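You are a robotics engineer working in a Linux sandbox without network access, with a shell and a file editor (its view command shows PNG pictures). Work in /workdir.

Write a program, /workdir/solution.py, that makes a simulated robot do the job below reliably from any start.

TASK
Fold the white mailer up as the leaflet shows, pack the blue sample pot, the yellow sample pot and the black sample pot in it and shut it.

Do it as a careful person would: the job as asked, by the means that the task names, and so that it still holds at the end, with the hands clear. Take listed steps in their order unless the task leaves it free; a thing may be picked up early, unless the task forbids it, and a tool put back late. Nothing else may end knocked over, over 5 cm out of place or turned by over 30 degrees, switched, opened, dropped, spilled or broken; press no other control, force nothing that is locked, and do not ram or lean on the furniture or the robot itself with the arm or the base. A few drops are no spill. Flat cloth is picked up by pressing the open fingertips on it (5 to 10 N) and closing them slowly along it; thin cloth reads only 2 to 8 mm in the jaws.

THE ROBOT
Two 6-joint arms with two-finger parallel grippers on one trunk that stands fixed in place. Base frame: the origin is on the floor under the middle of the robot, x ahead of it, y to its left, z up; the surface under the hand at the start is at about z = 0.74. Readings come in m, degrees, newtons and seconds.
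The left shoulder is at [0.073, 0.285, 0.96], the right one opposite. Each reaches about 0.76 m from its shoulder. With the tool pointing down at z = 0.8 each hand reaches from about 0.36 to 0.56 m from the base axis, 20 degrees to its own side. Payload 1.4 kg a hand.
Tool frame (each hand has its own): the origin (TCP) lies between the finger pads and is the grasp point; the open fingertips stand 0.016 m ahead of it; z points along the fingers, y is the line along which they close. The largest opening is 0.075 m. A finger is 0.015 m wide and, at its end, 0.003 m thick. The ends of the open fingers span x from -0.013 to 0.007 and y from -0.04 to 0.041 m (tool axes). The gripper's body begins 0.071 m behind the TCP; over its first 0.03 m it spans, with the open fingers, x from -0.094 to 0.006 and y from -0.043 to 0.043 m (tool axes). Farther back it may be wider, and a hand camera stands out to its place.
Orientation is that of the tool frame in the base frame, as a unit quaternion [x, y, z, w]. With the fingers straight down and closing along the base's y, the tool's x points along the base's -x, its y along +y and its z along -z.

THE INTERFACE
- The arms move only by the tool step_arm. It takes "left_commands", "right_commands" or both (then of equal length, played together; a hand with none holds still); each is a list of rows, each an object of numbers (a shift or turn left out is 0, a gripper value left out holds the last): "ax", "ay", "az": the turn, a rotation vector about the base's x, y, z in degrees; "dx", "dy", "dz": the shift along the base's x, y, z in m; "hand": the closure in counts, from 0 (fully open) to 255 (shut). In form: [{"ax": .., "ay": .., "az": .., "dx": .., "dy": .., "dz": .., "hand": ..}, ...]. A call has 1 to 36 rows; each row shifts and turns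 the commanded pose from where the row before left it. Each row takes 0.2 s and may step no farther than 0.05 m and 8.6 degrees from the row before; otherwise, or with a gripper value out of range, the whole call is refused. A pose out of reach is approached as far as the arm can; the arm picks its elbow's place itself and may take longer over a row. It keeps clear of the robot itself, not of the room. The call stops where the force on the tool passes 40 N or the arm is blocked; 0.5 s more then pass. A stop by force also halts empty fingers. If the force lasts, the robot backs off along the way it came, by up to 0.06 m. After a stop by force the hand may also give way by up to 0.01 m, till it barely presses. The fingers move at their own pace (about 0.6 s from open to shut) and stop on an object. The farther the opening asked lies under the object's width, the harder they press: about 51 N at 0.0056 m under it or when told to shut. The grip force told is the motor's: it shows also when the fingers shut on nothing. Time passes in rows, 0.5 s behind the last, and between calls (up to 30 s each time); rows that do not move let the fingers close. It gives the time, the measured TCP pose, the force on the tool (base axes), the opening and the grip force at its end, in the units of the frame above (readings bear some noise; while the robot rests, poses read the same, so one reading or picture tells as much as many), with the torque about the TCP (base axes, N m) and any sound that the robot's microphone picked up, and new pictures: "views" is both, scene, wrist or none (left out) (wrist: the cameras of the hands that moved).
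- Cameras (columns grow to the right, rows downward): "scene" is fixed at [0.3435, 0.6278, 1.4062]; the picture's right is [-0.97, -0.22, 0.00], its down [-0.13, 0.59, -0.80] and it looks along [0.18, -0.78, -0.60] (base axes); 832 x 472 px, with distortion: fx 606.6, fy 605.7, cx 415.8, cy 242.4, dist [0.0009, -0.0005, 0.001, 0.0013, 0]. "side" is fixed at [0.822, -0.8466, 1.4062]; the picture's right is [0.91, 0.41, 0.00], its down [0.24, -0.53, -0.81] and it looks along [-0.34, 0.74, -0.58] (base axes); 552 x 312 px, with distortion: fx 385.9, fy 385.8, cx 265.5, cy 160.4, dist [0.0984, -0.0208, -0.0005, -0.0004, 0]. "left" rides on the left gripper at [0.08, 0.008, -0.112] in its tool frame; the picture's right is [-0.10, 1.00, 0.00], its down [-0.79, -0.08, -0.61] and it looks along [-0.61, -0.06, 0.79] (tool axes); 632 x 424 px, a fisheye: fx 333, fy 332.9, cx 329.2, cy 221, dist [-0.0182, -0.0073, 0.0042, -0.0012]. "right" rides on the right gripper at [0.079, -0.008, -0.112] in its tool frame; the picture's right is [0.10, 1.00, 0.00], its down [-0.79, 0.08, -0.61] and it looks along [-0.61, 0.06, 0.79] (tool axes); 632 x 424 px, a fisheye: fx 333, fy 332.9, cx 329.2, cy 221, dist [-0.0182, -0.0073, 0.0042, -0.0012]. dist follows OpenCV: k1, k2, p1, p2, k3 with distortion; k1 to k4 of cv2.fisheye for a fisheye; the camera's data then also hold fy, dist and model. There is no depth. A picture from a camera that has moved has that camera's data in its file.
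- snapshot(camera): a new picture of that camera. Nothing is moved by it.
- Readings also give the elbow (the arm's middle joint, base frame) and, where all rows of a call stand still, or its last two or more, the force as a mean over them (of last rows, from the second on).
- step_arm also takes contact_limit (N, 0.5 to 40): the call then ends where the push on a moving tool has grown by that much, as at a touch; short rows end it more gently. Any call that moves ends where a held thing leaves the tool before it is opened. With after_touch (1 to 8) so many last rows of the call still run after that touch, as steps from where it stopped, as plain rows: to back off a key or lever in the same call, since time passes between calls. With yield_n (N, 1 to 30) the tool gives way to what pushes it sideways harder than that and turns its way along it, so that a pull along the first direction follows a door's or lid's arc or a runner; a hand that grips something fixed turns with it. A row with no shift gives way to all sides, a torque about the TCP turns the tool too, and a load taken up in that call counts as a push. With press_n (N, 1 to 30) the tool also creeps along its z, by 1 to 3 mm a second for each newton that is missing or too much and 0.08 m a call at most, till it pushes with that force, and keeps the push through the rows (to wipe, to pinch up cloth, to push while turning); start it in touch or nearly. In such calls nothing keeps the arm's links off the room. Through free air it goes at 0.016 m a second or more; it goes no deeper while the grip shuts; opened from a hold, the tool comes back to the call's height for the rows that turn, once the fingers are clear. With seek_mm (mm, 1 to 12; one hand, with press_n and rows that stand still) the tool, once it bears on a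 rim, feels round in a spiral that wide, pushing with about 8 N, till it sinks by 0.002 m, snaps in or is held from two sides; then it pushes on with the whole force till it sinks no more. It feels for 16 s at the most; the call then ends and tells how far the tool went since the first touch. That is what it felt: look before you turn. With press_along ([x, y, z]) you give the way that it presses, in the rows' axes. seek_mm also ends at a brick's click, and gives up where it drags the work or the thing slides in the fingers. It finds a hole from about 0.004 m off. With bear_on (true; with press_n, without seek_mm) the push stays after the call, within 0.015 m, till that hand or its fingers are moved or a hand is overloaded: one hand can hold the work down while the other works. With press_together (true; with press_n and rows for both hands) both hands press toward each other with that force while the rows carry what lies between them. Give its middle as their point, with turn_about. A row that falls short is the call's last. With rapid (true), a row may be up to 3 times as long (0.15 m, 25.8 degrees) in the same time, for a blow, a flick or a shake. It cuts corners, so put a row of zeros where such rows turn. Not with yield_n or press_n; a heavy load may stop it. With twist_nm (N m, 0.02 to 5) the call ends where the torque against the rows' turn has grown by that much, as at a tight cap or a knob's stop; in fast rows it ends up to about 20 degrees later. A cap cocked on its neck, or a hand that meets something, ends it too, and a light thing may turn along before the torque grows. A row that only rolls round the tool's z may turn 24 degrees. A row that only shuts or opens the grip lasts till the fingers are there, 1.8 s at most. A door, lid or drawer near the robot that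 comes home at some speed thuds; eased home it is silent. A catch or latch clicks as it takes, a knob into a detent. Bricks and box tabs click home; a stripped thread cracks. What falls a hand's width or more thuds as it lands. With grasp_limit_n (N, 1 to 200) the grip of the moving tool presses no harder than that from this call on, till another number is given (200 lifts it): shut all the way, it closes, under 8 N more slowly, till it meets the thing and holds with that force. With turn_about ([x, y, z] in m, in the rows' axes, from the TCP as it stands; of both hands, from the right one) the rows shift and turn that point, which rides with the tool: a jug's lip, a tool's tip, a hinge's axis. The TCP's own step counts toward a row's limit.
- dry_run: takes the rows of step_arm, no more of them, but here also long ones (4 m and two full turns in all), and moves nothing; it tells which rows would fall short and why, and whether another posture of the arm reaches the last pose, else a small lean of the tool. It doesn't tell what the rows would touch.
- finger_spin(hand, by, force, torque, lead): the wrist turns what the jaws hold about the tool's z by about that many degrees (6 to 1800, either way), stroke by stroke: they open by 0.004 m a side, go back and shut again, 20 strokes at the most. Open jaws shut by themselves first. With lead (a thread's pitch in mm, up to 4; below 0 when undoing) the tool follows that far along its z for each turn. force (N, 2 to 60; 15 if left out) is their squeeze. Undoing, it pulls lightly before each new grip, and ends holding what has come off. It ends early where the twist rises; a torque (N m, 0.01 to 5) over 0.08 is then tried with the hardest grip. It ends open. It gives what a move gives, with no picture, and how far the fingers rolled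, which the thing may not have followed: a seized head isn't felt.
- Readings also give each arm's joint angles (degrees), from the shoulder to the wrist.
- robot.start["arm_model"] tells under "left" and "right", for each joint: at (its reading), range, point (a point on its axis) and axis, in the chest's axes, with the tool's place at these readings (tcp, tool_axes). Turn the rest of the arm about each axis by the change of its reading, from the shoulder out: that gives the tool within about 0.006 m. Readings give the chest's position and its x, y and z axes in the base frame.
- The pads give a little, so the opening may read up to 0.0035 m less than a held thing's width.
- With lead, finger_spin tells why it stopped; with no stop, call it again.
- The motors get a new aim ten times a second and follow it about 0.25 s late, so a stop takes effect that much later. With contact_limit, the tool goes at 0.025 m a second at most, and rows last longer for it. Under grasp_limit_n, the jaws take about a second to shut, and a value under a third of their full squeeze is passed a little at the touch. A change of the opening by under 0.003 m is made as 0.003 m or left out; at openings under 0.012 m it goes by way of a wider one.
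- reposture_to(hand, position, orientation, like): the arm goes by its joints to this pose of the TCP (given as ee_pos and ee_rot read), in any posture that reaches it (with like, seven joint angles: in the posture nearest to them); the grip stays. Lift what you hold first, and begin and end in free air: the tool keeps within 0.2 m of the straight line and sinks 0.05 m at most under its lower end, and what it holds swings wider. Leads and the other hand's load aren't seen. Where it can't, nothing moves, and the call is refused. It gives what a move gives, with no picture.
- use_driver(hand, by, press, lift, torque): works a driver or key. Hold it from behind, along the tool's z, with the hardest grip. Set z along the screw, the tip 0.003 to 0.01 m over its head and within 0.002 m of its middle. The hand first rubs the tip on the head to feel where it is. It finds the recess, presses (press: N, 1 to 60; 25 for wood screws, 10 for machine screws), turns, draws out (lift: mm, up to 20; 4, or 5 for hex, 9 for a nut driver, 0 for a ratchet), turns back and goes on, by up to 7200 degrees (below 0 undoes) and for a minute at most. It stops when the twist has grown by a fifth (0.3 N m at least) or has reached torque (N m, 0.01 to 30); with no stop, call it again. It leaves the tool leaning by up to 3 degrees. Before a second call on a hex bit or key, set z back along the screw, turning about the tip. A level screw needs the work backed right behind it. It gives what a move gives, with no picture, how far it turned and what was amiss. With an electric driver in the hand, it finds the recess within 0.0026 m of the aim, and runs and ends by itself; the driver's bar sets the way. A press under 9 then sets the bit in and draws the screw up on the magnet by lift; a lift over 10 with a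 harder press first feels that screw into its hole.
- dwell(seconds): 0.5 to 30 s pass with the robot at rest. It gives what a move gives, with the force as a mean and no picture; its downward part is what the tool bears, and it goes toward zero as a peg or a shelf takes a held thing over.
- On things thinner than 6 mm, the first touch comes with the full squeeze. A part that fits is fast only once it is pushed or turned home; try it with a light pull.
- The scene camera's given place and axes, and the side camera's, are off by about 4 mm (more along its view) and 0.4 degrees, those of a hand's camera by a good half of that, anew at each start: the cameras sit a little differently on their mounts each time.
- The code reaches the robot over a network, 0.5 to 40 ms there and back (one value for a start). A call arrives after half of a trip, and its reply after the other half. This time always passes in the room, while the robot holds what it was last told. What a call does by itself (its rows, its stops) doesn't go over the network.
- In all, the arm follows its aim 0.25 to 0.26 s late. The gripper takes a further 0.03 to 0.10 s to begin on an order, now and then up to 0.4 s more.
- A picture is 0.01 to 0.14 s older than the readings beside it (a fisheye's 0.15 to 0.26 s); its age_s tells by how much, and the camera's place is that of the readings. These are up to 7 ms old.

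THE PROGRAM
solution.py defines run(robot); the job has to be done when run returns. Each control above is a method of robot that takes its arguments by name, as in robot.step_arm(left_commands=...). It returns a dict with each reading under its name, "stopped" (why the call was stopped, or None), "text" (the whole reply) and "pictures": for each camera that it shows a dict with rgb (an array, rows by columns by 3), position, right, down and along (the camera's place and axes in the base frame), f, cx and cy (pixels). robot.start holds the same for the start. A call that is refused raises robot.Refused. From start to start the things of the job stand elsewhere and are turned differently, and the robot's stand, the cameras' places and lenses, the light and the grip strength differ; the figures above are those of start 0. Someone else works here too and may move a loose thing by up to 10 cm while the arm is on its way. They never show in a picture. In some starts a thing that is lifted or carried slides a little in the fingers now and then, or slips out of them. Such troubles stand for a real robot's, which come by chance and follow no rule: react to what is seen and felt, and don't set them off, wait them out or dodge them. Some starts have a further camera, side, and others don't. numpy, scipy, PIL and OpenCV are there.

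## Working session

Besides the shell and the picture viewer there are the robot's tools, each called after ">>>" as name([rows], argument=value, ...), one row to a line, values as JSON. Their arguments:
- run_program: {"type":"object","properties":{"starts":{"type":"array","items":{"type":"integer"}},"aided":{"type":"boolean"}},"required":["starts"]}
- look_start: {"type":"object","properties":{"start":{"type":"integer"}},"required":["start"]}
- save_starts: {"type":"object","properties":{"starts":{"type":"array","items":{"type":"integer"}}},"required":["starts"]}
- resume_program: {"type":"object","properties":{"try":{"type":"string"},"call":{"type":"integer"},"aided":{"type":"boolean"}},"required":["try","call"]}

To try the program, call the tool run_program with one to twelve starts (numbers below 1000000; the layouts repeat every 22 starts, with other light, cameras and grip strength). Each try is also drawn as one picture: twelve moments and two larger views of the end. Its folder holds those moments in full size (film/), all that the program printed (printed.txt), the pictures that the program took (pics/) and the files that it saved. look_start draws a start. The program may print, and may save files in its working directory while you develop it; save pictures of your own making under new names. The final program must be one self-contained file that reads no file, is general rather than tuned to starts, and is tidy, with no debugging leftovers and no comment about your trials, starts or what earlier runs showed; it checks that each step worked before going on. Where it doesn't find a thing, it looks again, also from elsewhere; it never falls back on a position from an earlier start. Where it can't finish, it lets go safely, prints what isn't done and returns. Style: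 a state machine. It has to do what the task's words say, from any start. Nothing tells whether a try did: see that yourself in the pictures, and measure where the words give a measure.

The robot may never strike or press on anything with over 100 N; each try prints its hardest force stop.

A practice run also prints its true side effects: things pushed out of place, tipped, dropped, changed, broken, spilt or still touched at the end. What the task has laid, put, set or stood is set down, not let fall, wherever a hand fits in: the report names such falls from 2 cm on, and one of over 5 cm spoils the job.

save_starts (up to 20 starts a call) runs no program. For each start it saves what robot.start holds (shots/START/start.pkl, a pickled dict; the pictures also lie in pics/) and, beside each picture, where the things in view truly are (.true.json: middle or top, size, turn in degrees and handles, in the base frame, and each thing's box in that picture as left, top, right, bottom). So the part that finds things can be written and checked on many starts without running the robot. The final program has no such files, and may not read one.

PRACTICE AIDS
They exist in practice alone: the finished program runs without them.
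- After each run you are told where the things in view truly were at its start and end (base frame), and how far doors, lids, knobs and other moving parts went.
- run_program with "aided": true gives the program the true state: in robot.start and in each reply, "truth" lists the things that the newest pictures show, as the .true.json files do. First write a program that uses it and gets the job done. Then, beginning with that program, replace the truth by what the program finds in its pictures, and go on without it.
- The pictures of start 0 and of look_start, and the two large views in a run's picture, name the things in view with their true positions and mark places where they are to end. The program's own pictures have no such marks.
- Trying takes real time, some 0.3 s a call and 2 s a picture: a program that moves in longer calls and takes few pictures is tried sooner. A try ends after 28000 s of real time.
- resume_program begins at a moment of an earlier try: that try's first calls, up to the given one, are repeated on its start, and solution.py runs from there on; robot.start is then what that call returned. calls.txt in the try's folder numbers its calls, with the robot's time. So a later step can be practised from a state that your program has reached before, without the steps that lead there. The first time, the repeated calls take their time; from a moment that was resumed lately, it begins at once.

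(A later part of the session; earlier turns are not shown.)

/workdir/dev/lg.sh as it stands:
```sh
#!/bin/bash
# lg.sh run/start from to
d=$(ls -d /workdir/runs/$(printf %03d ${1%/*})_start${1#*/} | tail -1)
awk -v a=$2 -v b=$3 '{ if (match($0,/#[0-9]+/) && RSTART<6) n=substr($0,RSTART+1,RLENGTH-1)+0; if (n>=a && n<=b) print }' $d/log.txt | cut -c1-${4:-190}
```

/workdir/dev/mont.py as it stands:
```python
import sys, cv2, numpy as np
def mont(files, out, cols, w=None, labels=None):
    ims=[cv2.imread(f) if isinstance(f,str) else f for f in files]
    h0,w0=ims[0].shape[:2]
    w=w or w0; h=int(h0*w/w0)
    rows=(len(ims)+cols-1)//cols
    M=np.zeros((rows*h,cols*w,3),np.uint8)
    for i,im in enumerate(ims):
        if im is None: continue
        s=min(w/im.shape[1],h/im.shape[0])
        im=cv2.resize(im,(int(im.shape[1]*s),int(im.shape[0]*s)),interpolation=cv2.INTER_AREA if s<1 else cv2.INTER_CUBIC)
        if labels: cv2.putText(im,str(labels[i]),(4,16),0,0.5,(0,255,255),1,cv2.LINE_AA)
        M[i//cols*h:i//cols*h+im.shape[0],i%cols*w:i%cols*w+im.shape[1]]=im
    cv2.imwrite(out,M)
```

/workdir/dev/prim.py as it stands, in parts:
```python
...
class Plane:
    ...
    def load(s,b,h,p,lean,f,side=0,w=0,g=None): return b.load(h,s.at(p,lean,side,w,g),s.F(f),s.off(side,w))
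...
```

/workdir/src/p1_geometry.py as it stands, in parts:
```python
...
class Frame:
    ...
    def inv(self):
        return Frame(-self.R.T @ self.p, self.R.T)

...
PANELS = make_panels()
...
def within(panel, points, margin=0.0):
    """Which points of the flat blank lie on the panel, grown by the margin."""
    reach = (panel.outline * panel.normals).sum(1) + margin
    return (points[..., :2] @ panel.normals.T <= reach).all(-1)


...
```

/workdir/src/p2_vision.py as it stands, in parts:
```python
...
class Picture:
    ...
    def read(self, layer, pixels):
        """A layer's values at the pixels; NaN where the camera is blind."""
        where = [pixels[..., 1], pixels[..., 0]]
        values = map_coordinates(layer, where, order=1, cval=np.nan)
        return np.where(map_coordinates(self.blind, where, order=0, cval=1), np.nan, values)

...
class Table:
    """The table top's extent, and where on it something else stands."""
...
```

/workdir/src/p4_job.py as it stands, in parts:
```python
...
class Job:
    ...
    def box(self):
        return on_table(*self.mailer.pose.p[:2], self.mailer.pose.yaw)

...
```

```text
truly, parts that move: white mailer right inner wall turns from 90 (shut) to 0 (open) degrees: 0 at the start, 0 to 12.9 on the way, 0.7 at the end; white mailer right wall top turns from 90 (shut) to 0 (open) degrees: 0 at the start, 0 to 47.5 on the way, 19.5 at the end; white mailer left front ear turns from 90 (shut) to 0 (open) degrees: -0 at the start, -25.3 to 146.6 on the way, 84.2 at the end; white mailer right front ear turns from 90 (shut) to 0 (open) degrees: -0 at the start, -25.3 to 149.1 on the way, 78.7 at the end; white mailer right outer wall turns from 90 (shut) to 0 (open) degrees: 0 at the start, -0.2 to 90.4 on the way,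 36.4 at the end; white mailer front wall turns from 90 (shut) to 0 (open) degrees: 0 at the start, -0.1 to 147.1 on the way, 84.9 at the end; white mailer left outer wall turns from 90 (shut) to 0 (open) degrees: 0 at the start, -0.2 to 90.4 on the way, 18.9 at the end; white mailer right back ear turns from 90 (shut) to 0 (open) degrees: 0 at the start, 0 to 153.3 on the way, 90.3 at the end
   #531 r(-71 -367 150) o(0 13 -1.0) e(-9 -6 -10) F(0 2 -2) w74.7 #531 t=887 real=1197 end

start 11: the program ran to its end; ended at 174 s after 140 calls; force stops 0; side effects: none; picture: runs/085_start11/film.png
truly, at the start (base frame, m): white mailer middle [0.419, -0.021, 0.741], turned 11.0 degrees; blue sample pot middle [0.412, 0.362, 0.752], turned -56.0 degrees; white mailer inside top [0.418, -0.017, 0.743], turned 11.0 degrees; yellow sample pot middle [0.439, -0.28, 0.752], turned 80.0 degrees; black sample pot middle [0.346, -0.315, 0.752], turned -11.0 degrees; white mailer left front ear middle [0.322, -0.134, 0.741], turned to -0.0 degrees (shut 90.0, open 0.0); white mailer front wall middle [0.437, -0.112, 0.741], turned to 0.0 degrees (shut 90.0, open 0.0); white mailer left back ear middle [0.286, 0.046, 0.741], turned to 0.0 degrees (shut 90.0, open 0.0); white mailer left outer wall middle [0.296, -0.045, 0.741], turned to 0.0 degrees (shut 90.0, open 0.0); white mailer left lid wing middle [0.279, 0.14, 0.741], turned to 0.0 degrees (shut 90.0, open 0.0); white mailer left wall top middle [0.262, -0.052, 0.741], turned to 0.0 degrees (shut 90.0, open 0.0); white mailer left inner wall middle [0.229, -0.059, 0.741], turned to 0.0 degrees (shut 90.0, open 0.0); white mailer back wall middle [0.401, 0.07, 0.741], turned to -0.0 degrees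 (shut 90.0, open 0.0); white mailer lid middle [0.383, 0.16, 0.741], turned to -0.0 degrees (shut 90.0, open 0.0); white mailer right front ear middle [0.552, -0.088, 0.741], turned to -0.0 degrees (shut 90.0, open 0.0); white mailer tuck flap middle [0.366, 0.246, 0.741], turned to -0.0 degrees (shut 90.0, open 0.0)
truly, at the end (base frame, m): white mailer middle [0.419, -0.021, 0.741], turned 11.0 degrees; blue sample pot middle [0.531, 0.406, 0.752], turned -54.0 degrees; white mailer inside top [0.418, -0.017, 0.743], turned 11.0 degrees; yellow sample pot middle [0.527, -0.437, 0.752], turned 62.0 degrees; black sample pot middle [0.291, -0.389, 0.752], turned -4.0 degrees; white mailer tuck flap middle [0.366, 0.246, 0.741], turned to -0.0 degrees (shut 90.0, open 0.0); white mailer lid middle [0.383, 0.16, 0.741], turned to -0.0 degrees (shut 90.0, open 0.0); white mailer left lid wing middle [0.279, 0.14, 0.741], turned to 0.0 degrees (shut 90.0, open 0.0); white mailer right lid wing middle [0.486, 0.181, 0.741], turned to 0.0 degrees (shut 90.0, open 0.0); white mailer left front ear middle [0.322, -0.134, 0.741], turned to -0.0 degrees (shut 90.0, open 0.0); white mailer back wall middle [0.401, 0.07, 0.741], turned to -0.0 degrees (shut 90.0, open 0.0); white mailer front wall middle [0.437, -0.112, 0.741], turned to 0.0 degrees (shut 90.0, open 0.0); white mailer left back ear middle [0.286, 0.046, 0.741], turned to 0.0 degrees (shut 90.0, open 0.0); white mailer right back ear middle [0.516, 0.092, 0.741], turned to 0.0 degrees (shut 90.0, open 0.0); white mailer left wall top middle [0.262, -0.052, 0.741], turned to 0.0 degrees (shut 90.0, open 0.0); white mailer left inner wall middle [0.229, -0.059, 0.741], turned to 0.0 degrees (shut 90.0, open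 0.0)
truly, parts that move: white mailer left front ear turns from 90 (shut) to 0 (open) degrees: -0 at the start, -0 to -0 on the way, -0 at the end; white mailer front wall turns from 90 (shut) to 0 (open) degrees: 0 at the start, 0 to 0 on the way, 0 at the end; white mailer left back ear turns from 90 (shut) to 0 (open) degrees: 0 at the start, 0 to 0 on the way, 0 at the end; white mailer left outer wall turns from 90 (shut) to 0 (open) degrees: 0 at the start, 0 to 0 on the way, 0 at the end; white mailer left lid wing turns from 90 (shut) to 0 (open) degrees: 0 at the start, 0 to 0 on the way, 0 at the end; white mailer left wall top turns from 90 (shut) to 0 (open) degrees: 0 at the start, 0 to 0 on the way, 0 at the end; white mailer left inner wall turns from 90 (shut) to 0 (open) degrees: 0 at the start, 0 to 0 on the way, 0 at the end; white mailer back wall turns from 90 (shut) to 0 (open) degrees: -0 at the start, -0 to -0 on the way, -0 at the end
   #140 r(-327 160 161) o(-101 15 -0.1) e(1 -0 1) F(-3 -3 3) w74.7 #140 t=174 real=235 end
```

```bash
cd /workdir; cat > dev/ov.sh <<'EOF'
#!/bin/bash
# ov.sh run : setbacks, oracles and ends
for d in $(ls -dv /workdir/runs/$(printf %03d $1)_start*); do echo "== ${d##*_}"; awk '/^#[0-9]+ t=/{n=$1} /^ +#[0-9]+/{n=$1} /^[a-z_]+: |^STUCK|^DONE|ORACLE|Traceback|Error/{print n, substr($0,1,110)} /SHORT/{i=index($0,"SHORT"); print n, substr($0,i-12,130)}' $d/log.txt | awk '{k=$0; sub(/^[^ ]+ /,"",k); if(k==p){c++} else {if(c) print "    x" c+1; c=0; print}; p=k} END{if(c) print "    x" c+1}'; done
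EOF
chmod +x dev/ov.sh; dev/ov.sh 85
```

```text
== start0
#109 ! left hand SHORT: row 2 (row 2: the arm would meet the robot's body; short by 0.004 m and 0.0 degrees)
#173 STUCK turn_blank it kept failing
== start1
#178   ORACLE ['rfe'] 
#341 latch_side: the tabs did not click home
#351   ORACLE ['row', 'rwt', 'riw'] 
#403 latch_side: the tabs did not click home
#412   ORACLE ['lwt', 'liw'] 
#439 latch_side: the tabs did not click home
#448   ORACLE ['lfe', 'low', 'lwt', 'liw'] 
#475 latch_side: the tabs did not click home
#484   ORACLE ['lfe', 'low'] 
#511 latch_side: the tabs did not click home
#526   ORACLE ['riw'] 
#531 STUCK latch_side it kept failing
== start2
#115 clear_pots: the pot slipped out
#176  right hand SHORT: row 6 (row 6: the arm would meet the robot's body; short by 0.004 m and 1.0 degrees)
#296 fold_front_ear: the front wall is not in the jaws
#356 fold_back_ear: the flap is not in the jaws
    x8
#462 STUCK fold_back_ear it kept failing
== start3
#177  right hand SHORT: row 9 (row 9: the arm would meet the robot's body; short by 0.007 m and 0.0 degrees)
#179  right hand SHORT: row 3 (row 3: the arm would meet the robot's body; short by 0.006 m and 0.0 degrees)
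#181  right hand SHORT: row 1 (row 1: the arm would meet the robot's body; short by 0.004 m and 0.0 degrees)
#183  right hand SHORT: row 2 (row 2: the arm would meet the robot's body; short by 0.012 m and 1.0 degrees)
#191 turn_blank: stopped in row 10 (right hand): the force on the tool passed its limit at 40 N (the readings are f
#250 raise_front_wall: stopped in row 1 (left hand): the force on the tool passed its limit at 40 N (the readings a
    x2
#286 ! left hand SHORT: row 14 (row 14: joint 4 at its end (1 is at the shoulder); short by 0.005 m and 5.0 degrees)
#488   ORACLE ['liw'] 
    x2
#549   ORACLE [] pose
#584 DONE
== start4
#359   ORACLE ['liw'] 
#383   ORACLE ['lwt'] 
#452   ORACLE ['tf'] 
#453 STUCK check the lid does not stay shut
== start5
#111  right hand SHORT: row 9 (row 9: the arm would meet the robot's body; short by 0.009 m and 0.0 degrees)
#113  right hand SHORT: row 2 (row 2: the arm would meet the robot's body; short by 0.005 m and 0.0 degrees)
#115  right hand SHORT: row 1 (row 1: the arm would meet the robot's body; short by 0.023 m and 2.0 degrees)
#117  right hand SHORT: row 2 (row 2: the arm would meet the robot's body; short by 0.008 m and 0.0 degrees)
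#118  right hand SHORT: row 1 (row 1: the arm would meet the robot's body; short by 0.007 m and 0.0 degrees)
#120  right hand SHORT: row 1 (row 1: the arm would meet the robot's body; short by 0.003 m and 0.0 degrees)
#122  right hand SHORT: row 10 (row 10: the arm can't take that pose from this posture; short by 0.004 m and 0.0 degrees)
#124 ! left hand SHORT: row 14 (row 14: the arm is stretched; short by 0.023 m and 0.0 degrees)
#135  right hand SHORT: row 9 (row 9: the arm would meet the robot's body; short by 0.009 m and 0.0 degrees)
#137  right hand SHORT: row 2 (row 2: the arm would meet the robot's body; short by 0.004 m and 0.0 degrees)
#139  right hand SHORT: row 1 (row 1: the arm would meet the robot's body; short by 0.023 m and 1.0 degrees)
#142  right hand SHORT: row 12 (row 12: the arm can't take that pose from this posture; short by 0.005 m and 0.0 degrees)
#144 turn_blank: stopped in row 1 (right hand): the force on the tool passed its limit at 40 N (the readings are fr
#155  right hand SHORT: row 9 (row 9: the arm would meet the robot's body; short by 0.013 m and 0.0 degrees)
#157  right hand SHORT: row 2 (row 2: the arm would meet the robot's body; short by 0.005 m and 0.0 degrees)
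#159  right hand SHORT: row 1 (row 1: the arm would meet the robot's body; short by 0.022 m and 2.0 degrees)
#161  right hand SHORT: row 2 (row 2: the arm would meet the robot's body; short by 0.004 m and 0.0 degrees)
#162  right hand SHORT: row 1 (row 1: the arm would meet the robot's body; short by 0.008 m and 0.0 degrees)
#164 ! left hand SHORT: row 22 (row 22: the arm would meet the robot's body; short by 0.003 m and 0.0 degrees)
#165  right hand SHORT: row 24 (row 24: the arm can't take that pose from this posture; short by 0.004 m and 0.0 degrees)
#166  right hand SHORT: row 1 (row 1: the arm can't take that pose from this posture; short by 0.008 m and 0.0 degrees)
#168 ! left hand SHORT: row 22 (row 22: the arm is stretched; short by 0.022 m and 0.0 degrees)
#178  right hand SHORT: row 9 (row 9: the arm would meet the robot's body; short by 0.008 m and 0.0 degrees)
#180  right hand SHORT: row 2 (row 2: the arm would meet the robot's body; short by 0.005 m and 0.0 degrees)
#182  right hand SHORT: row 1 (row 1: the arm would meet the robot's body; short by 0.023 m and 2.0 degrees)
#184  right hand SHORT: row 2 (row 2: the arm would meet the robot's body; short by 0.007 m and 0.0 degrees)
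#185  right hand SHORT: row 1 (row 1: the arm would meet the robot's body; short by 0.008 m and 0.0 degrees)
#187  right hand SHORT: row 2 (row 2: the arm would meet the robot's body; short by 0.008 m and 0.0 degrees)
#188  right hand SHORT: row 1 (row 1: the arm would meet the robot's body; short by 0.008 m and 0.0 degrees)
#189  right hand SHORT: row 1 (row 1: the arm would meet the robot's body; short by 0.009 m and 0.0 degrees)
#191 ! left hand SHORT: row 14 (row 14: the arm can't take that pose from this posture; short by 0.017 m and 0.0 degrees)
#202  right hand SHORT: row 7 (row 7: the arm would meet the robot's body; short by 0.022 m and 5.0 degrees)
#204  right hand SHORT: row 1 (row 1: the arm would meet the robot's body; short by 0.003 m and 1.0 degrees)
#206  right hand SHORT: row 1 (row 1: the arm would meet the robot's body; short by 0.02 m and 3.0 degrees)
#208  right hand SHORT: row 2 (row 2: the arm would meet the robot's body; short by 0.006 m and 0.0 degrees)
#211  right hand SHORT: row 19 (row 19: the arm can't take that pose from this posture; short by 0.005 m and 0.0 degrees)
#212  right hand SHORT: row 1 (row 1: the arm can't take that pose from this posture; short by 0.008 m and 0.0 degrees) stopped in row 
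#212 turn_blank: stopped in row 2 (right hand): the force on the tool passed its limit at 40 N (the readings are fr
#223  right hand SHORT: row 1 (row 1: the arm would meet the robot's body; short by 0.003 m and 0.0 degrees)
#225  right hand SHORT: row 1 (row 1: the arm would meet the robot's body; short by 0.021 m and 2.0 degrees)
#227 ! left hand SHORT: row 25 (row 25: the arm would meet the robot's body; short by 0.009 m and 0.0 degrees)
#228  right hand SHORT: row 22 (row 22: the arm can't take that pose from this posture; short by 0.004 m and 0.0 degrees)
#231 ! left hand SHORT: row 1 (row 1: the arm would meet the robot's body; short by 0.008 m and 0.0 degrees)
#233 ! left hand SHORT: row 2 (row 2: the arm would meet the robot's body; short by 0.014 m and 1.0 degrees)
#245 ! left hand SHORT: row 9 (row 9: the arm would meet the robot's body; short by 0.029 m and 0.0 degrees)
#247 ! left hand SHORT: row 3 (row 3: the arm would meet the robot's body; short by 0.005 m and 0.0 degrees)
#249 ! left hand SHORT: row 2 (row 2: the arm would meet the robot's body; short by 0.009 m and 0.0 degrees)
#251 ! left hand SHORT: row 2 (row 2: the arm would meet the robot's body; short by 0.012 m and 1.0 degrees)
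#261 turn_blank: stopped in row 9 (right hand): the force on the tool passed its limit at 40 N (the readings are fr
#267 STUCK turn_blank it kept failing
== start6
#161  right hand SHORT: row 14 (row 14: joint 4 at its end (1 is at the shoulder); short by 0.003 m and 3.0 degrees)
#384   ORACLE ['liw'] 
#466 STUCK check the lid does not stay shut
== start7
#85 STUCK clear_pots there is no room for the black pot
== start8
#489 STUCK survey it kept failing
== start9
#102 ! left hand SHORT: row 10 (row 10: the arm would meet the robot's body; short by 0.009 m and 0.0 degrees)
#104 ! left hand SHORT: row 3 (row 3: the arm would meet the robot's body; short by 0.005 m and 0.0 degrees)
#106 ! left hand SHORT: row 2 (row 2: the arm would meet the robot's body; short by 0.008 m and 1.0 degrees)
#183   ORACLE ['lfe', 'rfe'] 
#314  right hand SHORT: row 9 (row 9: joint 4 at its end (1 is at the shoulder); short by 0.013 m and 3.0 degrees)
#316 raise_back_wall: the ear is not in the jaws
#320  right hand SHORT: row 3 (row 3: joint 4 at its end (1 is at the shoulder); short by 0.017 m and 0.0 degrees)
#328  right hand SHORT: row 9 (row 9: joint 4 at its end (1 is at the shoulder); short by 0.016 m and 4.0 degrees)
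#330 raise_back_wall: the ear is not in the jaws
#334  right hand SHORT: row 3 (row 3: joint 4 at its end (1 is at the shoulder); short by 0.018 m and 0.0 degrees)
#342  right hand SHORT: row 9 (row 9: joint 4 at its end (1 is at the shoulder); short by 0.013 m and 4.0 degrees)
#344 raise_back_wall: the ear is not in the jaws
#348  right hand SHORT: row 3 (row 3: joint 4 at its end (1 is at the shoulder); short by 0.019 m and 0.0 degrees)
#350  right hand SHORT: row 1 (row 1: joint 4 at its end (1 is at the shoulder); short by 0.005 m and 0.0 degrees)
#357  right hand SHORT: row 9 (row 9: joint 4 at its end (1 is at the shoulder); short by 0.013 m and 4.0 degrees)
#359 raise_back_wall: the ear is not in the jaws
#363  right hand SHORT: row 3 (row 3: joint 4 at its end (1 is at the shoulder); short by 0.017 m and 0.0 degrees)
#371  right hand SHORT: row 9 (row 9: joint 4 at its end (1 is at the shoulder); short by 0.013 m and 3.0 degrees)
#373 raise_back_wall: the ear is not in the jaws
#377  right hand SHORT: row 3 (row 3: joint 4 at its end (1 is at the shoulder); short by 0.018 m and 0.0 degrees)
#385  right hand SHORT: row 9 (row 9: joint 4 at its end (1 is at the shoulder); short by 0.013 m and 4.0 degrees)
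#387 raise_back_wall: the ear is not in the jaws
#391  right hand SHORT: row 3 (row 3: joint 4 at its end (1 is at the shoulder); short by 0.016 m and 0.0 degrees)
#399  right hand SHORT: row 9 (row 9: joint 4 at its end (1 is at the shoulder); short by 0.013 m and 4.0 degrees)
#401 raise_back_wall: the ear is not in the jaws
#405  right hand SHORT: row 3 (row 3: joint 4 at its end (1 is at the shoulder); short by 0.023 m and 0.0 degrees)
#413  right hand SHORT: row 9 (row 9: joint 4 at its end (1 is at the shoulder); short by 0.015 m and 4.0 degrees)
#415 raise_back_wall: the ear is not in the jaws
#419  right hand SHORT: row 3 (row 3: joint 4 at its end (1 is at the shoulder); short by 0.018 m and 0.0 degrees)
#422 STUCK raise_back_wall it kept failing
== start10
#114  right hand SHORT: row 8 (row 8: the arm would meet the robot's body; short by 0.01 m and 0.0 degrees)
#116  right hand SHORT: row 3 (row 3: the arm would meet the robot's body; short by 0.007 m and 0.0 degrees)
#118  right hand SHORT: row 1 (row 1: the arm would meet the robot's body; short by 0.007 m and 0.0 degrees)
#120  right hand SHORT: row 2 (row 2: the arm would meet the robot's body; short by 0.015 m and 1.0 degrees)
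#127 turn_blank: stopped in row 4 (left hand): the force on the tool passed its limit at 40 N (the readings are fro
#179 raise_front_wall: stopped in row 1 (left hand): the force on the tool passed its limit at 40 N (the readings a
#209   ORACLE ['lfe'] 
#319   ORACLE ['low'] 
#372 latch_side: the tabs did not click home
#382   ORACLE ['low', 'lwt', 'liw'] 
#396 ! left hand SHORT: row 13 (row 13: the arm would meet the robot's body; short by 0.005 m and 1.0 degrees)
#401 ! left hand SHORT: row 13 (row 13: the arm would meet the robot's body; short by 0.004 m and 1.0 degrees)
#406 ! left hand SHORT: row 12 (row 12: the arm would meet the robot's body; short by 0.004 m and 1.0 degrees)
#414 latch_side: the tabs did not click home
#424   ORACLE ['low', 'lwt', 'liw'] 
#436   ORACLE ['rbe'] 
#440 ! left hand SHORT: row 1 (row 1: the arm would meet the other arm; short by 0.005 m and 1.0 degrees)
#442 ! left hand SHORT: row 1 (row 1: the arm would meet the other arm; short by 0.004 m and 0.0 degrees)
#445 ! left hand SHORT: row 2 (row 2: the arm would meet the other arm; short by 0.003 m and 0.0 degrees)
#450 ! left hand SHORT: row 3 (row 3: the arm would meet the other arm; short by 0.004 m and 1.0 degrees)
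    x2
#461 ! left hand SHORT: row 12 (row 12: the arm would meet the other arm; short by 0.004 m and 1.0 degrees)
#463 latch_side: the tabs did not click home
#481 ! left hand SHORT: row 16 (row 16: the arm would meet the robot's body; short by 0.009 m and 0.0 degrees)
#484 ! left hand SHORT: row 12 (row 12: the arm would meet the other arm; short by 0.006 m and 1.0 degrees) the left forearm leant on s
#486 ! left hand SHORT: row 3 (row 3: the arm would meet the other arm; short by 0.005 m and 0.0 degrees) the left forearm leant on som
    x2
#491 ! left hand SHORT: row 4 (row 4: the arm would meet the other arm; short by 0.004 m and 1.0 degrees)
#494 ! left hand SHORT: row 4 (row 4: the arm would meet the other arm; short by 0.017 m and 0.0 degrees)
#497 ! left hand SHORT: row 3 (row 3: the arm would meet the other arm; short by 0.003 m and 1.0 degrees)
#500 ! left hand SHORT: row 3 (row 3: the arm would meet the other arm; short by 0.018 m and 0.0 degrees)
#503 ! left hand SHORT: row 2 (row 2: the arm would meet the other arm; short by 0.004 m and 1.0 degrees)
#506 ! left hand SHORT: row 3 (row 3: the arm would meet the other arm; short by 0.02 m and 0.0 degrees) the left forearm leant on some
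#510 ! left hand SHORT: row 7 (row 7: the arm would meet the other arm; short by 0.004 m and 1.0 degrees) the left forearm leant on som
#512 latch_side: the tabs did not click home
#525 STUCK roll_side it kept failing
== start11
#112 clear_pots: the black pot is not in the jaws
#134 STUCK clear_pots the black pot is out of reach
```

```bash
cd /workdir; grep -v '^   #' runs/085_start8/log.txt | cut -c1-200 | head -8; python3 dev/sv.py 85/8 2-14 -t model -c 3 -w 500
```

```text
#0 t=0 real=0 == survey right
#6 t=6 real=23 == calibrate right
  cal 11/3.4 1/0.1 2/0.0 4/0.6 3/0.1 3/0.3 0/0.1 3/0.2 2/0.1 1/0.3 1/0.1 0/0.1 1/0.1 2/0.1 1/0.1 0/0.2 11/2.9 3/0.5 2/0.1 1/0.2 1/0.3 1/0.1 2/0.5 1/0.2 1/0.2 0/0.0 2/0.2 1/0.1
  gauge (-6 -5)
#74 t=110 real=138 == survey right
#80 t=114 real=163 == calibrate right
  cal 11/3.4 2/0.2 2/0.2 4/0.6 3/0.2 2/0.3 0/0.1 2/0.2 1/0.1 1/0.4 0/0.0 1/0.1 1/0.2 2/0.1 1/0.1 0/0.2 10/2.9 3/0.4 3/0.2 1/0.1 1/0.3 0/0.2 2/0.4 1/0.2 2/0.3 0/0.0 1/0.1 0/0.1
  gauge (-5 -4)
['2 scene', '4 left', '5 right', '6 scene', '8 left', '10 left', '12 left', '14 left']
```

View /workdir/dev/m1.png

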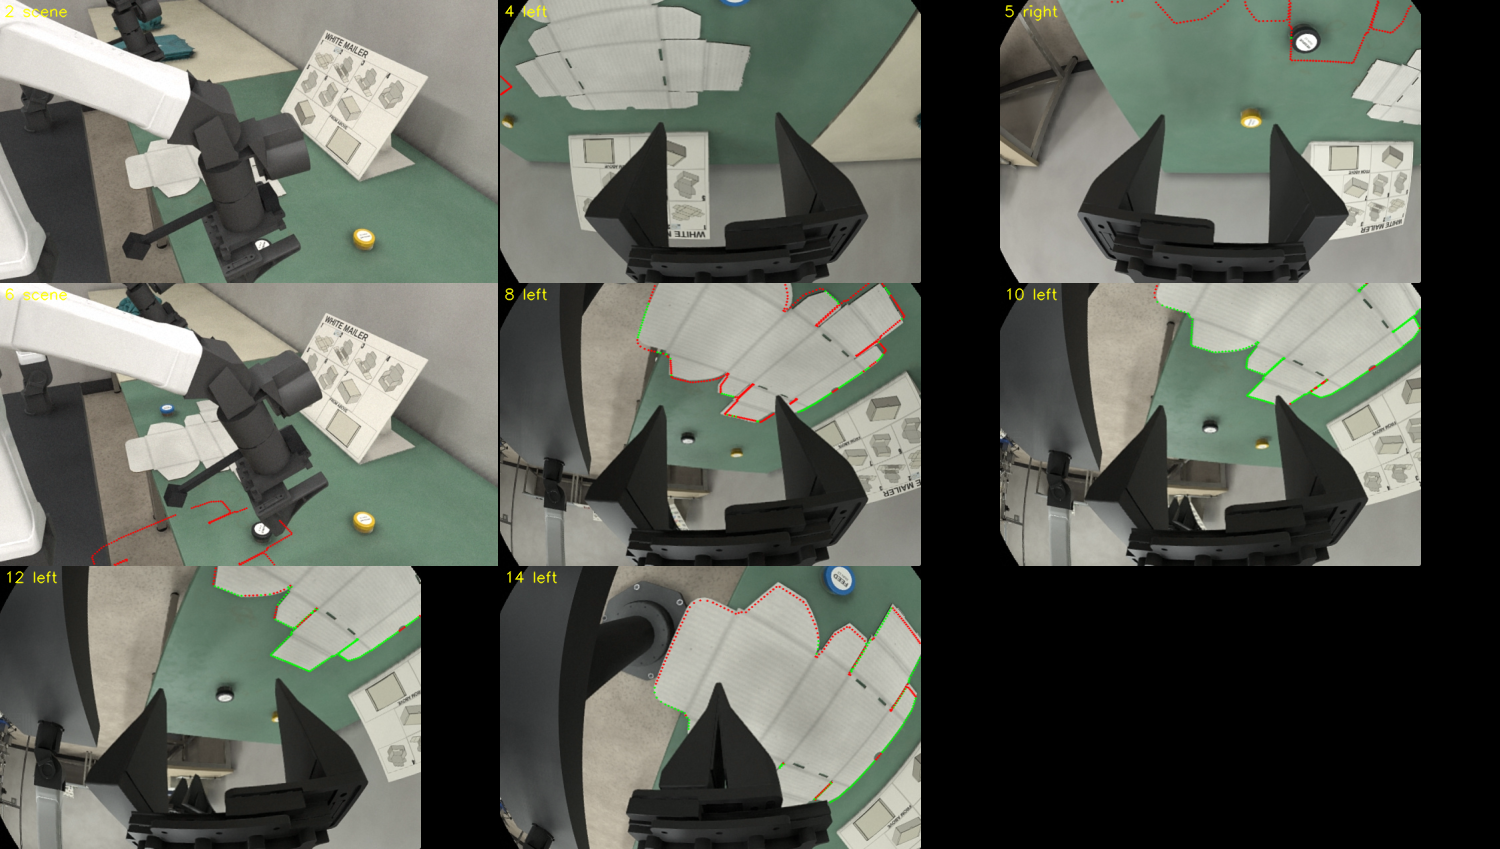

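```bash
cd /workdir; cat > dev/st.py <<'EOF'
import sys,pickle,glob,numpy as np
exec(''.join(open(f).read() for f in sorted(glob.glob('/workdir/src/p*.py'))))
np.set_printoptions(precision=1,suppress=True,linewidth=200)
def fat(o):
    if type(o) is dict and '__c' in o: x=object.__new__(globals()[o['__c']]); x.__dict__.update(fat(o['d'])); return x
    if type(o) is dict: return {k:fat(v) for k,v in o.items()}
    if type(o) in(list,tuple): return type(o)(map(fat,o))
    return o
def rundir(r):
    n,_,s=r.partition('/'); return sorted(glob.glob(f'/workdir/runs/{int(n):03d}_start{s or "*"}'))[-1]
def jobs(r):
    S=pickle.load(open(rundir(r)+'/states.pkl','rb')); out={}
    for n,v in S.items():
        j=object.__new__(Job); j.__dict__.update(fat(pickle.loads(v))[0]); out[n]=j
    return out
EOF
cat > /tmp/t.py <<'EOF'
exec(open('/workdir/dev/st.py').read())
ims=[]
for s in range(12):
    J=jobs(f'85/{s}'); L=[j for j in J.values() if j.table]
    if not L: continue
    j=L[0]; T=j.table; P=Table.POINTS[T.inside>0]; print(s,P.min(0)[:2],P.max(0)[:2],T.far,j.box.p[:2],round(j.box.yaw))
    im=np.zeros(T.inside.shape+(3,),np.uint8); im[T.inside>0]=(60,60,160); im[T.room>0]=(60,120,60); im[T.room>45]=(60,160,60)
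    fl=j.box.inv()@Table.POINTS; im[np.any([within(p,fl) for p in PANELS.values()],0)]=255
    for p in j.pots.values(): im[np.linalg.norm(Table.POINTS[...,:2]-p,axis=-1)<22]=(0,255,255)
    im=cv2.resize(im[::-1,::-1],None,fx=1.3,fy=1.3); cv2.putText(im,str(s),(5,20),0,.6,(255,255,255)); ims.append(im)
ims+=[ims[0]*0]*(12-len(ims)); cv2.imwrite('/workdir/dev/m1.png',np.vstack([np.hstack(ims[i:i+4]) for i in(0,4,8)]))
EOF
python3 /tmp/t.py; dev/lg.sh 85/11 96 134 170 | grep -v '^   #.*r(.*l(' | head -40; dev/lg.sh 85/2 100 116 170
```

```text
0 [ 245. -645.] [945. 545.] 750.0 [418.6 -94.3] 151
1 [ 290. -510.] [945. 680.] 790.0 [452.2 118.7] 20
2 [ 240. -505.] [945. 690.] 700.0 [322.1  66.2] 3
3 [ 240. -560.] [945. 635.] 725.0 [449.7  -5.5] -20
4 [ 290. -495.] [945. 695.] 825.0 [428.  -12.9] -15
5 [ 235. -515.] [945. 675.] 740.0 [437.5 134.9] -171
6 [ 190. -555.] [930. 630.] 660.0 [449.6 -70.5] 76
7 [ 285. -460.] [945. 695.] 755.0 [426.9 137.2] -13
9 [ 245. -600.] [945. 590.] 700.0 [367.8 -73.1] 33
10 [ 245. -650.] [945. 540.] 760.0 [415.6 -70.8] -16
11 [ 190. -490.] [935. 695.] 720.0 [421.5  -6.9] 102
   #96 r(-259 33 8) o(-99 15 0.2) e(-2 -1 2) F(1 4 2) w75.1
   #97 r(-257 33 7) o(-99 15 0.3) e(-1 -0 1) F(-0 -3 0) w41.4
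   #98 r(-425 -23 48) o(-117 15 0.0) e(1 -1 1) F(3 6 -0) w41.4
   #99 r(-425 -24 8) o(-117 15 0.0) e(0 -1 3) F(1 -1 -0) w41.4
   #100 r(-425 -23 82) o(-118 15 0.3) e(1 -0 -5) F(2 3 -2) w75.1
#100 t=134 real=170 == clear_pots right
   #101 l(331 -58 187) o(-97 28 -0.2) e(-1 -1 -2) F(-1 -2 0) w74.7 r(-320 74 189) o(-107 28 0.3) e(-4 -2 -1) F(-1 -4 0) w75.1
   #105 l(318 11 188) o(-101 5 0.3) e(1 -2 -2) F(2 -0 0) w74.7 r(-275 133 188) o(-102 5 0.4) e(-3 -1 -2) F(-0 -0 -0) w75.1
  #108 pots far 720.0 blue(528 418)err(-1 -3) yellow(528 -419)err(-5 3) black(351 -301)err(-0 1)
   #109 r(-268 150 73) o(-104 15 0.3) e(0 1 -0) F(-1 -3 1) w75.1
   #111 r(-276 135 8) o(-106 15 0.4) e(0 -2 2) F(-1 1 2) w75.1
   #112 r(-276 136 6) o(-106 15 0.1) e(0 -0 -0) F(-0 0 0) w0.7
clear_pots: the black pot is not in the jaws
   #113 l(319 16 245) o(-102 5 0.3) e(0 -1 -3) F(0 3 -3) w74.7
   #114 l(318 15 245) o(-102 5 0.3) e(-1 -1 -0) F(0 0 1) w74.7
   #115 l(376 15 158) o(-102 15 0.2) e(-1 -1 -2) F(-1 -4 2) w74.7
   #116 r(-272 152 62) o(-106 15 0.1) e(-0 1 -2) F(0 -0 -2) w27.0
   #117 r(-272 153 121) o(-106 15 0.1) e(0 1 -3) F(0 3 -2) w27.0
   #118 r(-326 160 159) o(-101 15 0.0) e(1 -0 -1) F(0 0 0) w74.7
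#118 t=154 real=197 == clear_pots right
   #119 l(327 -56 189) o(-97 28 -0.2) e(-4 1 -1) F(2 5 -2) w74.7 r(-312 79 187) o(-107 28 0.2) e(2 2 -3) F(-0 1 -1) w74.7
   #123 l(316 12 190) o(-101 5 0.3) e(0 -1 0) F(-1 1 -1) w74.7 r(-271 133 190) o(-102 5 0.5) e(1 -1 -0) F(0 2 -1) w74.7
   #127 l(257 -42 188) o(-116 28 0.2) e(2 -2 -1) F(0 -2 0) w74.7 r(-237 59 189) o(-87 28 -0.1) e(-1 -1 -1) F(-1 -1 1) w74.7
   #131 l(380 -66 190) o(-82 28 -0.2) e(-1 1 -1) F(0 2 -1) w74.7 r(-359 84 189) o(-121 28 0.3) e(3 -2 -1) F(0 1 -1) w74.7
  #134 pots far 720.0 blue(529 418)err(-0 -3) yellow(529 -417)err(-4 4) black(844 262)err(548 638)
STUCK clear_pots the black pot is out of reach
   #102 l(99 180 188) o(-18 28 -0.0) e(1 1 -2) F(1 -0 -0) w74.6 r(67 -324 189) o(11 27 0.1) e(-1 -2 -1) F(1 0 0) w75.0
   #106 l(105 307 189) o(16 28 -0.5) e(-1 -1 -1) F(0 -0 0) w74.6 r(60 -451 189) o(-23 28 0.1) e(-1 0 -1) F(-2 1 -1) w75.0
  #109 pots far 700.0 blue(530 420)err(2 -3) yellow(469 -161)err(-0 2) black(582 -101)err(-4 -1)
   #110 r(112 -241 75) o(14 16 -0.1) e(-1 -1 1) F(-1 -1 -0) w75.0
   #112 r(132 -234 10) o(14 15 -0.2) e(0 -0 3) F(2 -0 2) w75.0
   #113 r(131 -236 7) o(14 15 0.1) e(-1 -1 1) F(-1 0 0) w41.5
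   #114 r(142 -303 45) o(6 15 0.2) e(-35 191 -1) F(1 -0 0) w7.8 ! stopped in row 5 (right hand): the held thing left the tool; the comma
   #115 l(106 308 190) o(17 28 -0.1) e(-0 -0 -0) F(-2 0 -1) w74.6 r(179 -497 49) o(-20 15 -0.0) e(1 0 3) F(1 0 0) w0.0
clear_pots: the pot slipped out
   #116 l(79 303 240) o(17 28 -0.2) e(0 2 -2) F(2 -1 0) w74.6
```

View /workdir/dev/m1.png

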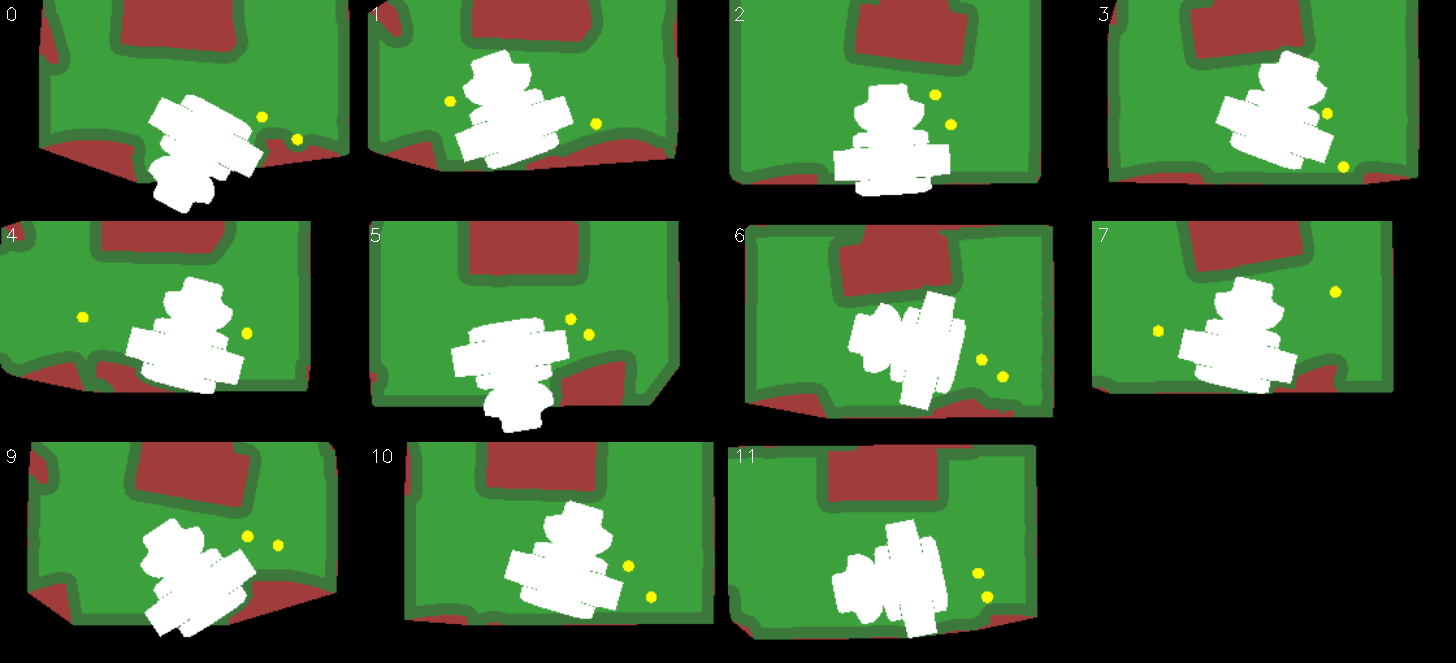

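```bash
cd /workdir; for s in 0 5 3 10 9 2; do echo == $s; awk '/== turn_blank/{p=1} /== raise_front/{p=0} p' runs/085_start$s/log.txt | grep look | cut -c1-70; done; dev/lg.sh 85/0 104 122 200;  dev/lg.sh 85/3 174 192 200
```

```text
== 0
  #107 look (418 -95 151) moved(0 1 -0) sup 0.84 err[-0.1 -1.1 -0.1] 
  #118 look (495 -127 119) moved(-37 -95 29) sup 0.90 err[ 0.1 -1.1  0
  #127 look (474 -74 111) moved(16 -74 21) sup 0.91 err[ 1.  -1.2  0.4
  #136 look (471 -64 109) moved(26 -71 19) sup 0.92 err[ 0.4 -1.2  0. 
  #144 look (471 -64 109) moved(26 -71 19) sup 0.92 err[ 0.3 -1.  -0. 
  #152 look (471 -64 109) moved(26 -71 19) sup 0.91 err[ 0.1 -1.  -0. 
  #160 look (471 -64 109) moved(26 -71 19) sup 0.91 err[ 0.3 -1.  -0.1
  #169 look (471 -64 109) moved(26 -71 19) sup 0.92 err[ 0.6 -0.9  0. 
== 5
  #110 look (439 136 -171) moved(-1 -0 0) sup 0.84 err[1.4 0.4 0.1] 
  #134 look (438 136 -171) moved(-46 38 -81) sup 0.84 err[0.4 0.5 0.2]
  #154 look (438 135 -171) moved(-0 0 -0) sup 0.85 err[0.6 0.3 0.3] 
  #177 look (438 135 -171) moved(-45 38 -81) sup 0.84 err[0.4 0.5 0.3]
  #201 look (438 135 -171) moved(-45 38 -81) sup 0.83 err[0.4 0.5 0.2]
  #221 look (438 136 -171) moved(-1 -0 -0) sup 0.85 err[1.1 0.8 0.3] 
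  #242 look (438 136 -171) moved(-46 38 -81) sup 0.84 err[0.5 1.  0.2]
  #260 look (438 76 -131) moved(14 38 -41) sup 0.86 err[ 1.1  0.7 -0. 
== 3
  #174 look (449 -6 -21) moved(-0 -1 -0) sup 0.93 err[0.2 0.6 0.2] 
  #188 look (430 43 -60) moved(47 30 30) sup 0.88 err[ 0.3 -0.2 -0.1] 
  #200 look (426 38 -67) moved(2 -5 -7) sup 0.89 err[-0.   0.5 -0.1] 
  #209 look (412 60 -79) moved(30 12 11) sup 0.85 err[ 0.9  1.8 -0. ] 
  #218 look (408 70 -84) moved(20 8 6) sup 0.86 err[ 0.7  0.8 -0.3] 
  #227 look (406 78 -88) moved(12 6 2) sup 0.85 err[0.2 0.9 0. ] 
== 10
  #111 look (416 -71 -16) moved(0 0 0) sup 0.92 err[-0.1 -0.  -0.1] 
  #125 look (410 37 -59) moved(53 10 31) sup 0.87 err[-1.   0.  -0.1] 
  #136 look (416 32 -61) moved(8 2 -1) sup 0.88 err[-0.9  1.   0.1] 
  #146 look (406 54 -73) moved(36 6 17) sup 0.84 err[-0.   0.4 -0.2] 
  #155 look (399 70 -82) moved(20 -1 8) sup 0.83 err[-0.   0.4 -0.5] 
  #164 look (396 82 -87) moved(8 -4 3) sup 0.83 err[-0.2  1.1 -0.4] 
== 9
  #99 look (367 -73 33) moved(-1 1 0) sup 0.89 err[ 0.5 -0.8 -0. ] 
  #116 look (422 -39 57) moved(51 -22 -33) sup 0.86 err[ 0.5  0.3 -0.1
  #124 look (398 -78 79) moved(12 2 -11) sup 0.85 err[1.8 0.7 0.6] 
  #132 look (397 -88 88) moved(2 3 -2) sup 0.86 err[2.4 0.1 0.6] 
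== 2
  #174 look (323 66 3) moved(0 -0 -0) sup 0.90 err[-0.5  0.1 -0. ] 
  #185 look (394 -36 63) moved(54 6 -27) sup 0.87 err[-0.1 -0.5  0.3] 
  #193 look (411 -91 78) moved(-1 -11 -12) sup 0.89 err[ 0.4 -0.8  0.1
  #202 look (410 -93 81) moved(-3 -10 -9) sup 0.90 err[-0.8 -0.7 -0. ]
  #211 look (408 -93 83) moved(-3 -8 -7) sup 0.90 err[ 0.1 -1.5  0.1] 
  #104 pots far 750.0 blue(534 418)err(3 -2) yellow(411 -447)err(-2 1) black(530 -420)err(-3 -0)
#104 t=162 real=218 == turn_blank right
   #105 l(141 -89 190) o(149 28 0.2) e(-4 -0 1) F(4 -1 -2) w74.5 r(0 171 191) o(-92 28 -0.1) e(-4 1 1) F(2 3 -1) w74.9
  #107 look (418 -95 151) moved(0 1 -0) sup 0.84 err[-0.1 -1.1 -0.1] 
   #108 l(193 -104 15) o(-167 15 -0.2) e(-2 1 1) F(1 1 1) w0.0 r(-96 55 15) o(-137 15 -0.0) e(-3 -1 1) F(0 0 2) w0.0
   #109 l(192 -105 13) o(-167 15 -0.2) e(-14 2 19) F(-0 -1 1) w0.0 r(-96 54 9) o(-137 16 0.1) e(-14 -11 21) F(-4 -4 -0) w0.0 ! left hand SHORT: row 2 (row 2: the arm would meet the robot's body; short
  #110 anchor left 
   #111 l(48 -205 0) o(-167 9 -1.2) e(13 10 16) F(8 1 7) w0.0 r(20 113 11) o(-136 15 -0.5) e(-10 -8 16) F(-2 -2 -2) w0.0
   #112 l(9 -217 1) o(-167 10 -1.2) e(6 10 17) F(9 3 6) w0.0 r(20 112 11) o(-136 15 -0.4) e(-9 -7 16) F(-1 2 -1) w0.0
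   #113 l(8 -217 1) o(-167 12 -1.4) e(-2 10 18) F(-5 2 6) w0.0 r(18 109 12) o(-136 16 -0.4) e(-10 -8 17) F(3 3 1) w0.0
   #114 l(20 -218 68) o(-167 15 -0.2) e(1 -1 -4) F(-1 0 -1) w0.0 r(13 103 88) o(-136 18 -0.2) e(-9 -8 15) F(-2 -3 -2) w0.0
#114 t=177 real=235 == turn_blank right
   #115 l(148 85 191) o(-150 28 0.3) e(0 1 1) F(-3 -5 2) w74.5 r(-143 72 208) o(-30 31 0.4) e(4 -13 18) F(1 1 -0) w74.9
  #118 look (495 -127 119) moved(-37 -95 29) sup 0.90 err[ 0.1 -1.1  0. ] 
   #119 l(213 50 15) o(-134 15 -0.4) e(-2 -0 1) F(-0 -1 0) w0.0 r(-98 40 35) o(-104 19 0.4) e(-6 -14 21) F(-1 -1 2) w0.0
   #120 l(217 51 1) o(-134 14 -0.2) e(-10 -4 11) F(1 0 8) w0.0 r(-91 52 8) o(-104 16 0.4) e(-4 -17 21) F(1 2 1) w0.0
   #121 l(278 10 3) o(-134 15 -2.8) e(-22 -1 10) F(-6 -0 2) w0.0 r(19 154 12) o(-104 15 -0.5) e(-6 -15 17) F(-0 -3 -1) w0.0
   #122 l(291 3 3) o(-134 16 -2.8) e(-23 -2 11) F(-5 1 3) w0.0 r(27 153 12) o(-104 16 -0.5) e(-5 -16 18) F(0 -1 -1) w0.0
  #174 look (449 -6 -21) moved(-0 -1 -0) sup 0.93 err[0.2 0.6 0.2] 
   #175 l(-92 115 15) o(5 15 -0.2) e(0 0 1) F(-6 0 2) w0.0 r(91 -114 16) o(36 15 0.0) e(-1 0 2) F(-0 0 1) w0.0
   #176 l(-92 115 2) o(5 15 -0.1) e(13 -1 10) F(-1 -1 5) w0.0 r(90 -116 3) o(36 15 0.4) e(9 8 16) F(-3 -2 5) w0.0
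   #177 l(-45 190 1) o(6 9 -2.4) e(-23 -7 17) F(-9 -2 10) w0.0 r(-113 -75 4) o(35 17 -2.2) e(45 -7 10) F(3 -1 4) w0.0 ! right hand SHORT: row 9 (row 9: the arm would meet the robot's body; short by 0.
  #178 anchor right 
   #179 l(-26 195 1) o(6 8 -1.9) e(-46 -12 17) F(-10 -2 10) w0.0 r(-126 -69 4) o(35 17 -2.3) e(77 -20 10) F(-1 -5 1) w0.0 ! right hand SHORT: row 3 (row 3: the arm would meet the robot's body; short b
  #180 anchor right 
   #181 l(-17 198 1) o(6 9 -1.8) e(-58 -14 17) F(-6 -2 6) w0.0 r(-128 -67 5) o(35 17 -2.3) e(107 -30 10) F(1 1 -1) w0.0 ! right hand SHORT: row 1 (row 1: the arm would meet the robot's body; short by 
  #182 anchor right 
   #183 l(-17 198 3) o(5 13 -1.8) e(-13 -1 -70) F(6 -0 3) w0.0 r(-130 -67 5) o(35 17 -2.1) e(23 -10 -70) F(0 2 -0) w0.0 ! right hand SHORT: row 2 (row 2: the arm would meet the robot's body; short by 
#183 t=259 real=330 == turn_blank right
  #184 anchor right 
   #185 l(-157 -108 110) o(30 23 -0.5) e(-9 -23 -79) F(-0 5 -0) w75.1 r(146 -87 187) o(150 27 -0.0) e(-1 -1 -3) F(-4 3 1) w75.1
  #188 look (430 43 -60) moved(47 30 30) sup 0.88 err[ 0.3 -0.2 -0.1] 
   #189 l(-71 105 -1) o(45 7 -0.8) e(-33 -19 -13) F(-9 -6 27) w0.0 r(213 -47 18) o(75 15 0.2) e(-1 3 4) F(-1 -2 1) w0.0
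   #190 l(-72 103 -6) o(45 5 -0.5) e(-23 -11 11) F(-8 -5 37) w0.0 r(214 -50 3) o(75 15 0.2) e(2 13 16) F(0 -0 5) w0.0
   #191 l(-78 102 5) o(45 3 1.9) e(-39 -10 23) F(2 3 1) w0.0 r(126 -131 3) o(74 19 -2.3) e(19 33 9) F(0 -0 0) w0.0 ! stopped in row 10 (right hand): the force on the tool passed its limit
turn_blank: stopped in row 10 (right hand): the force on the tool passed its limit at 40 N (the readings are from after the stop); the commanded pose is now the measured one
   #192 l(-73 104 48) o(45 4 1.7) e(5 6 -17) F(-5 -4 -1) w25.9
```

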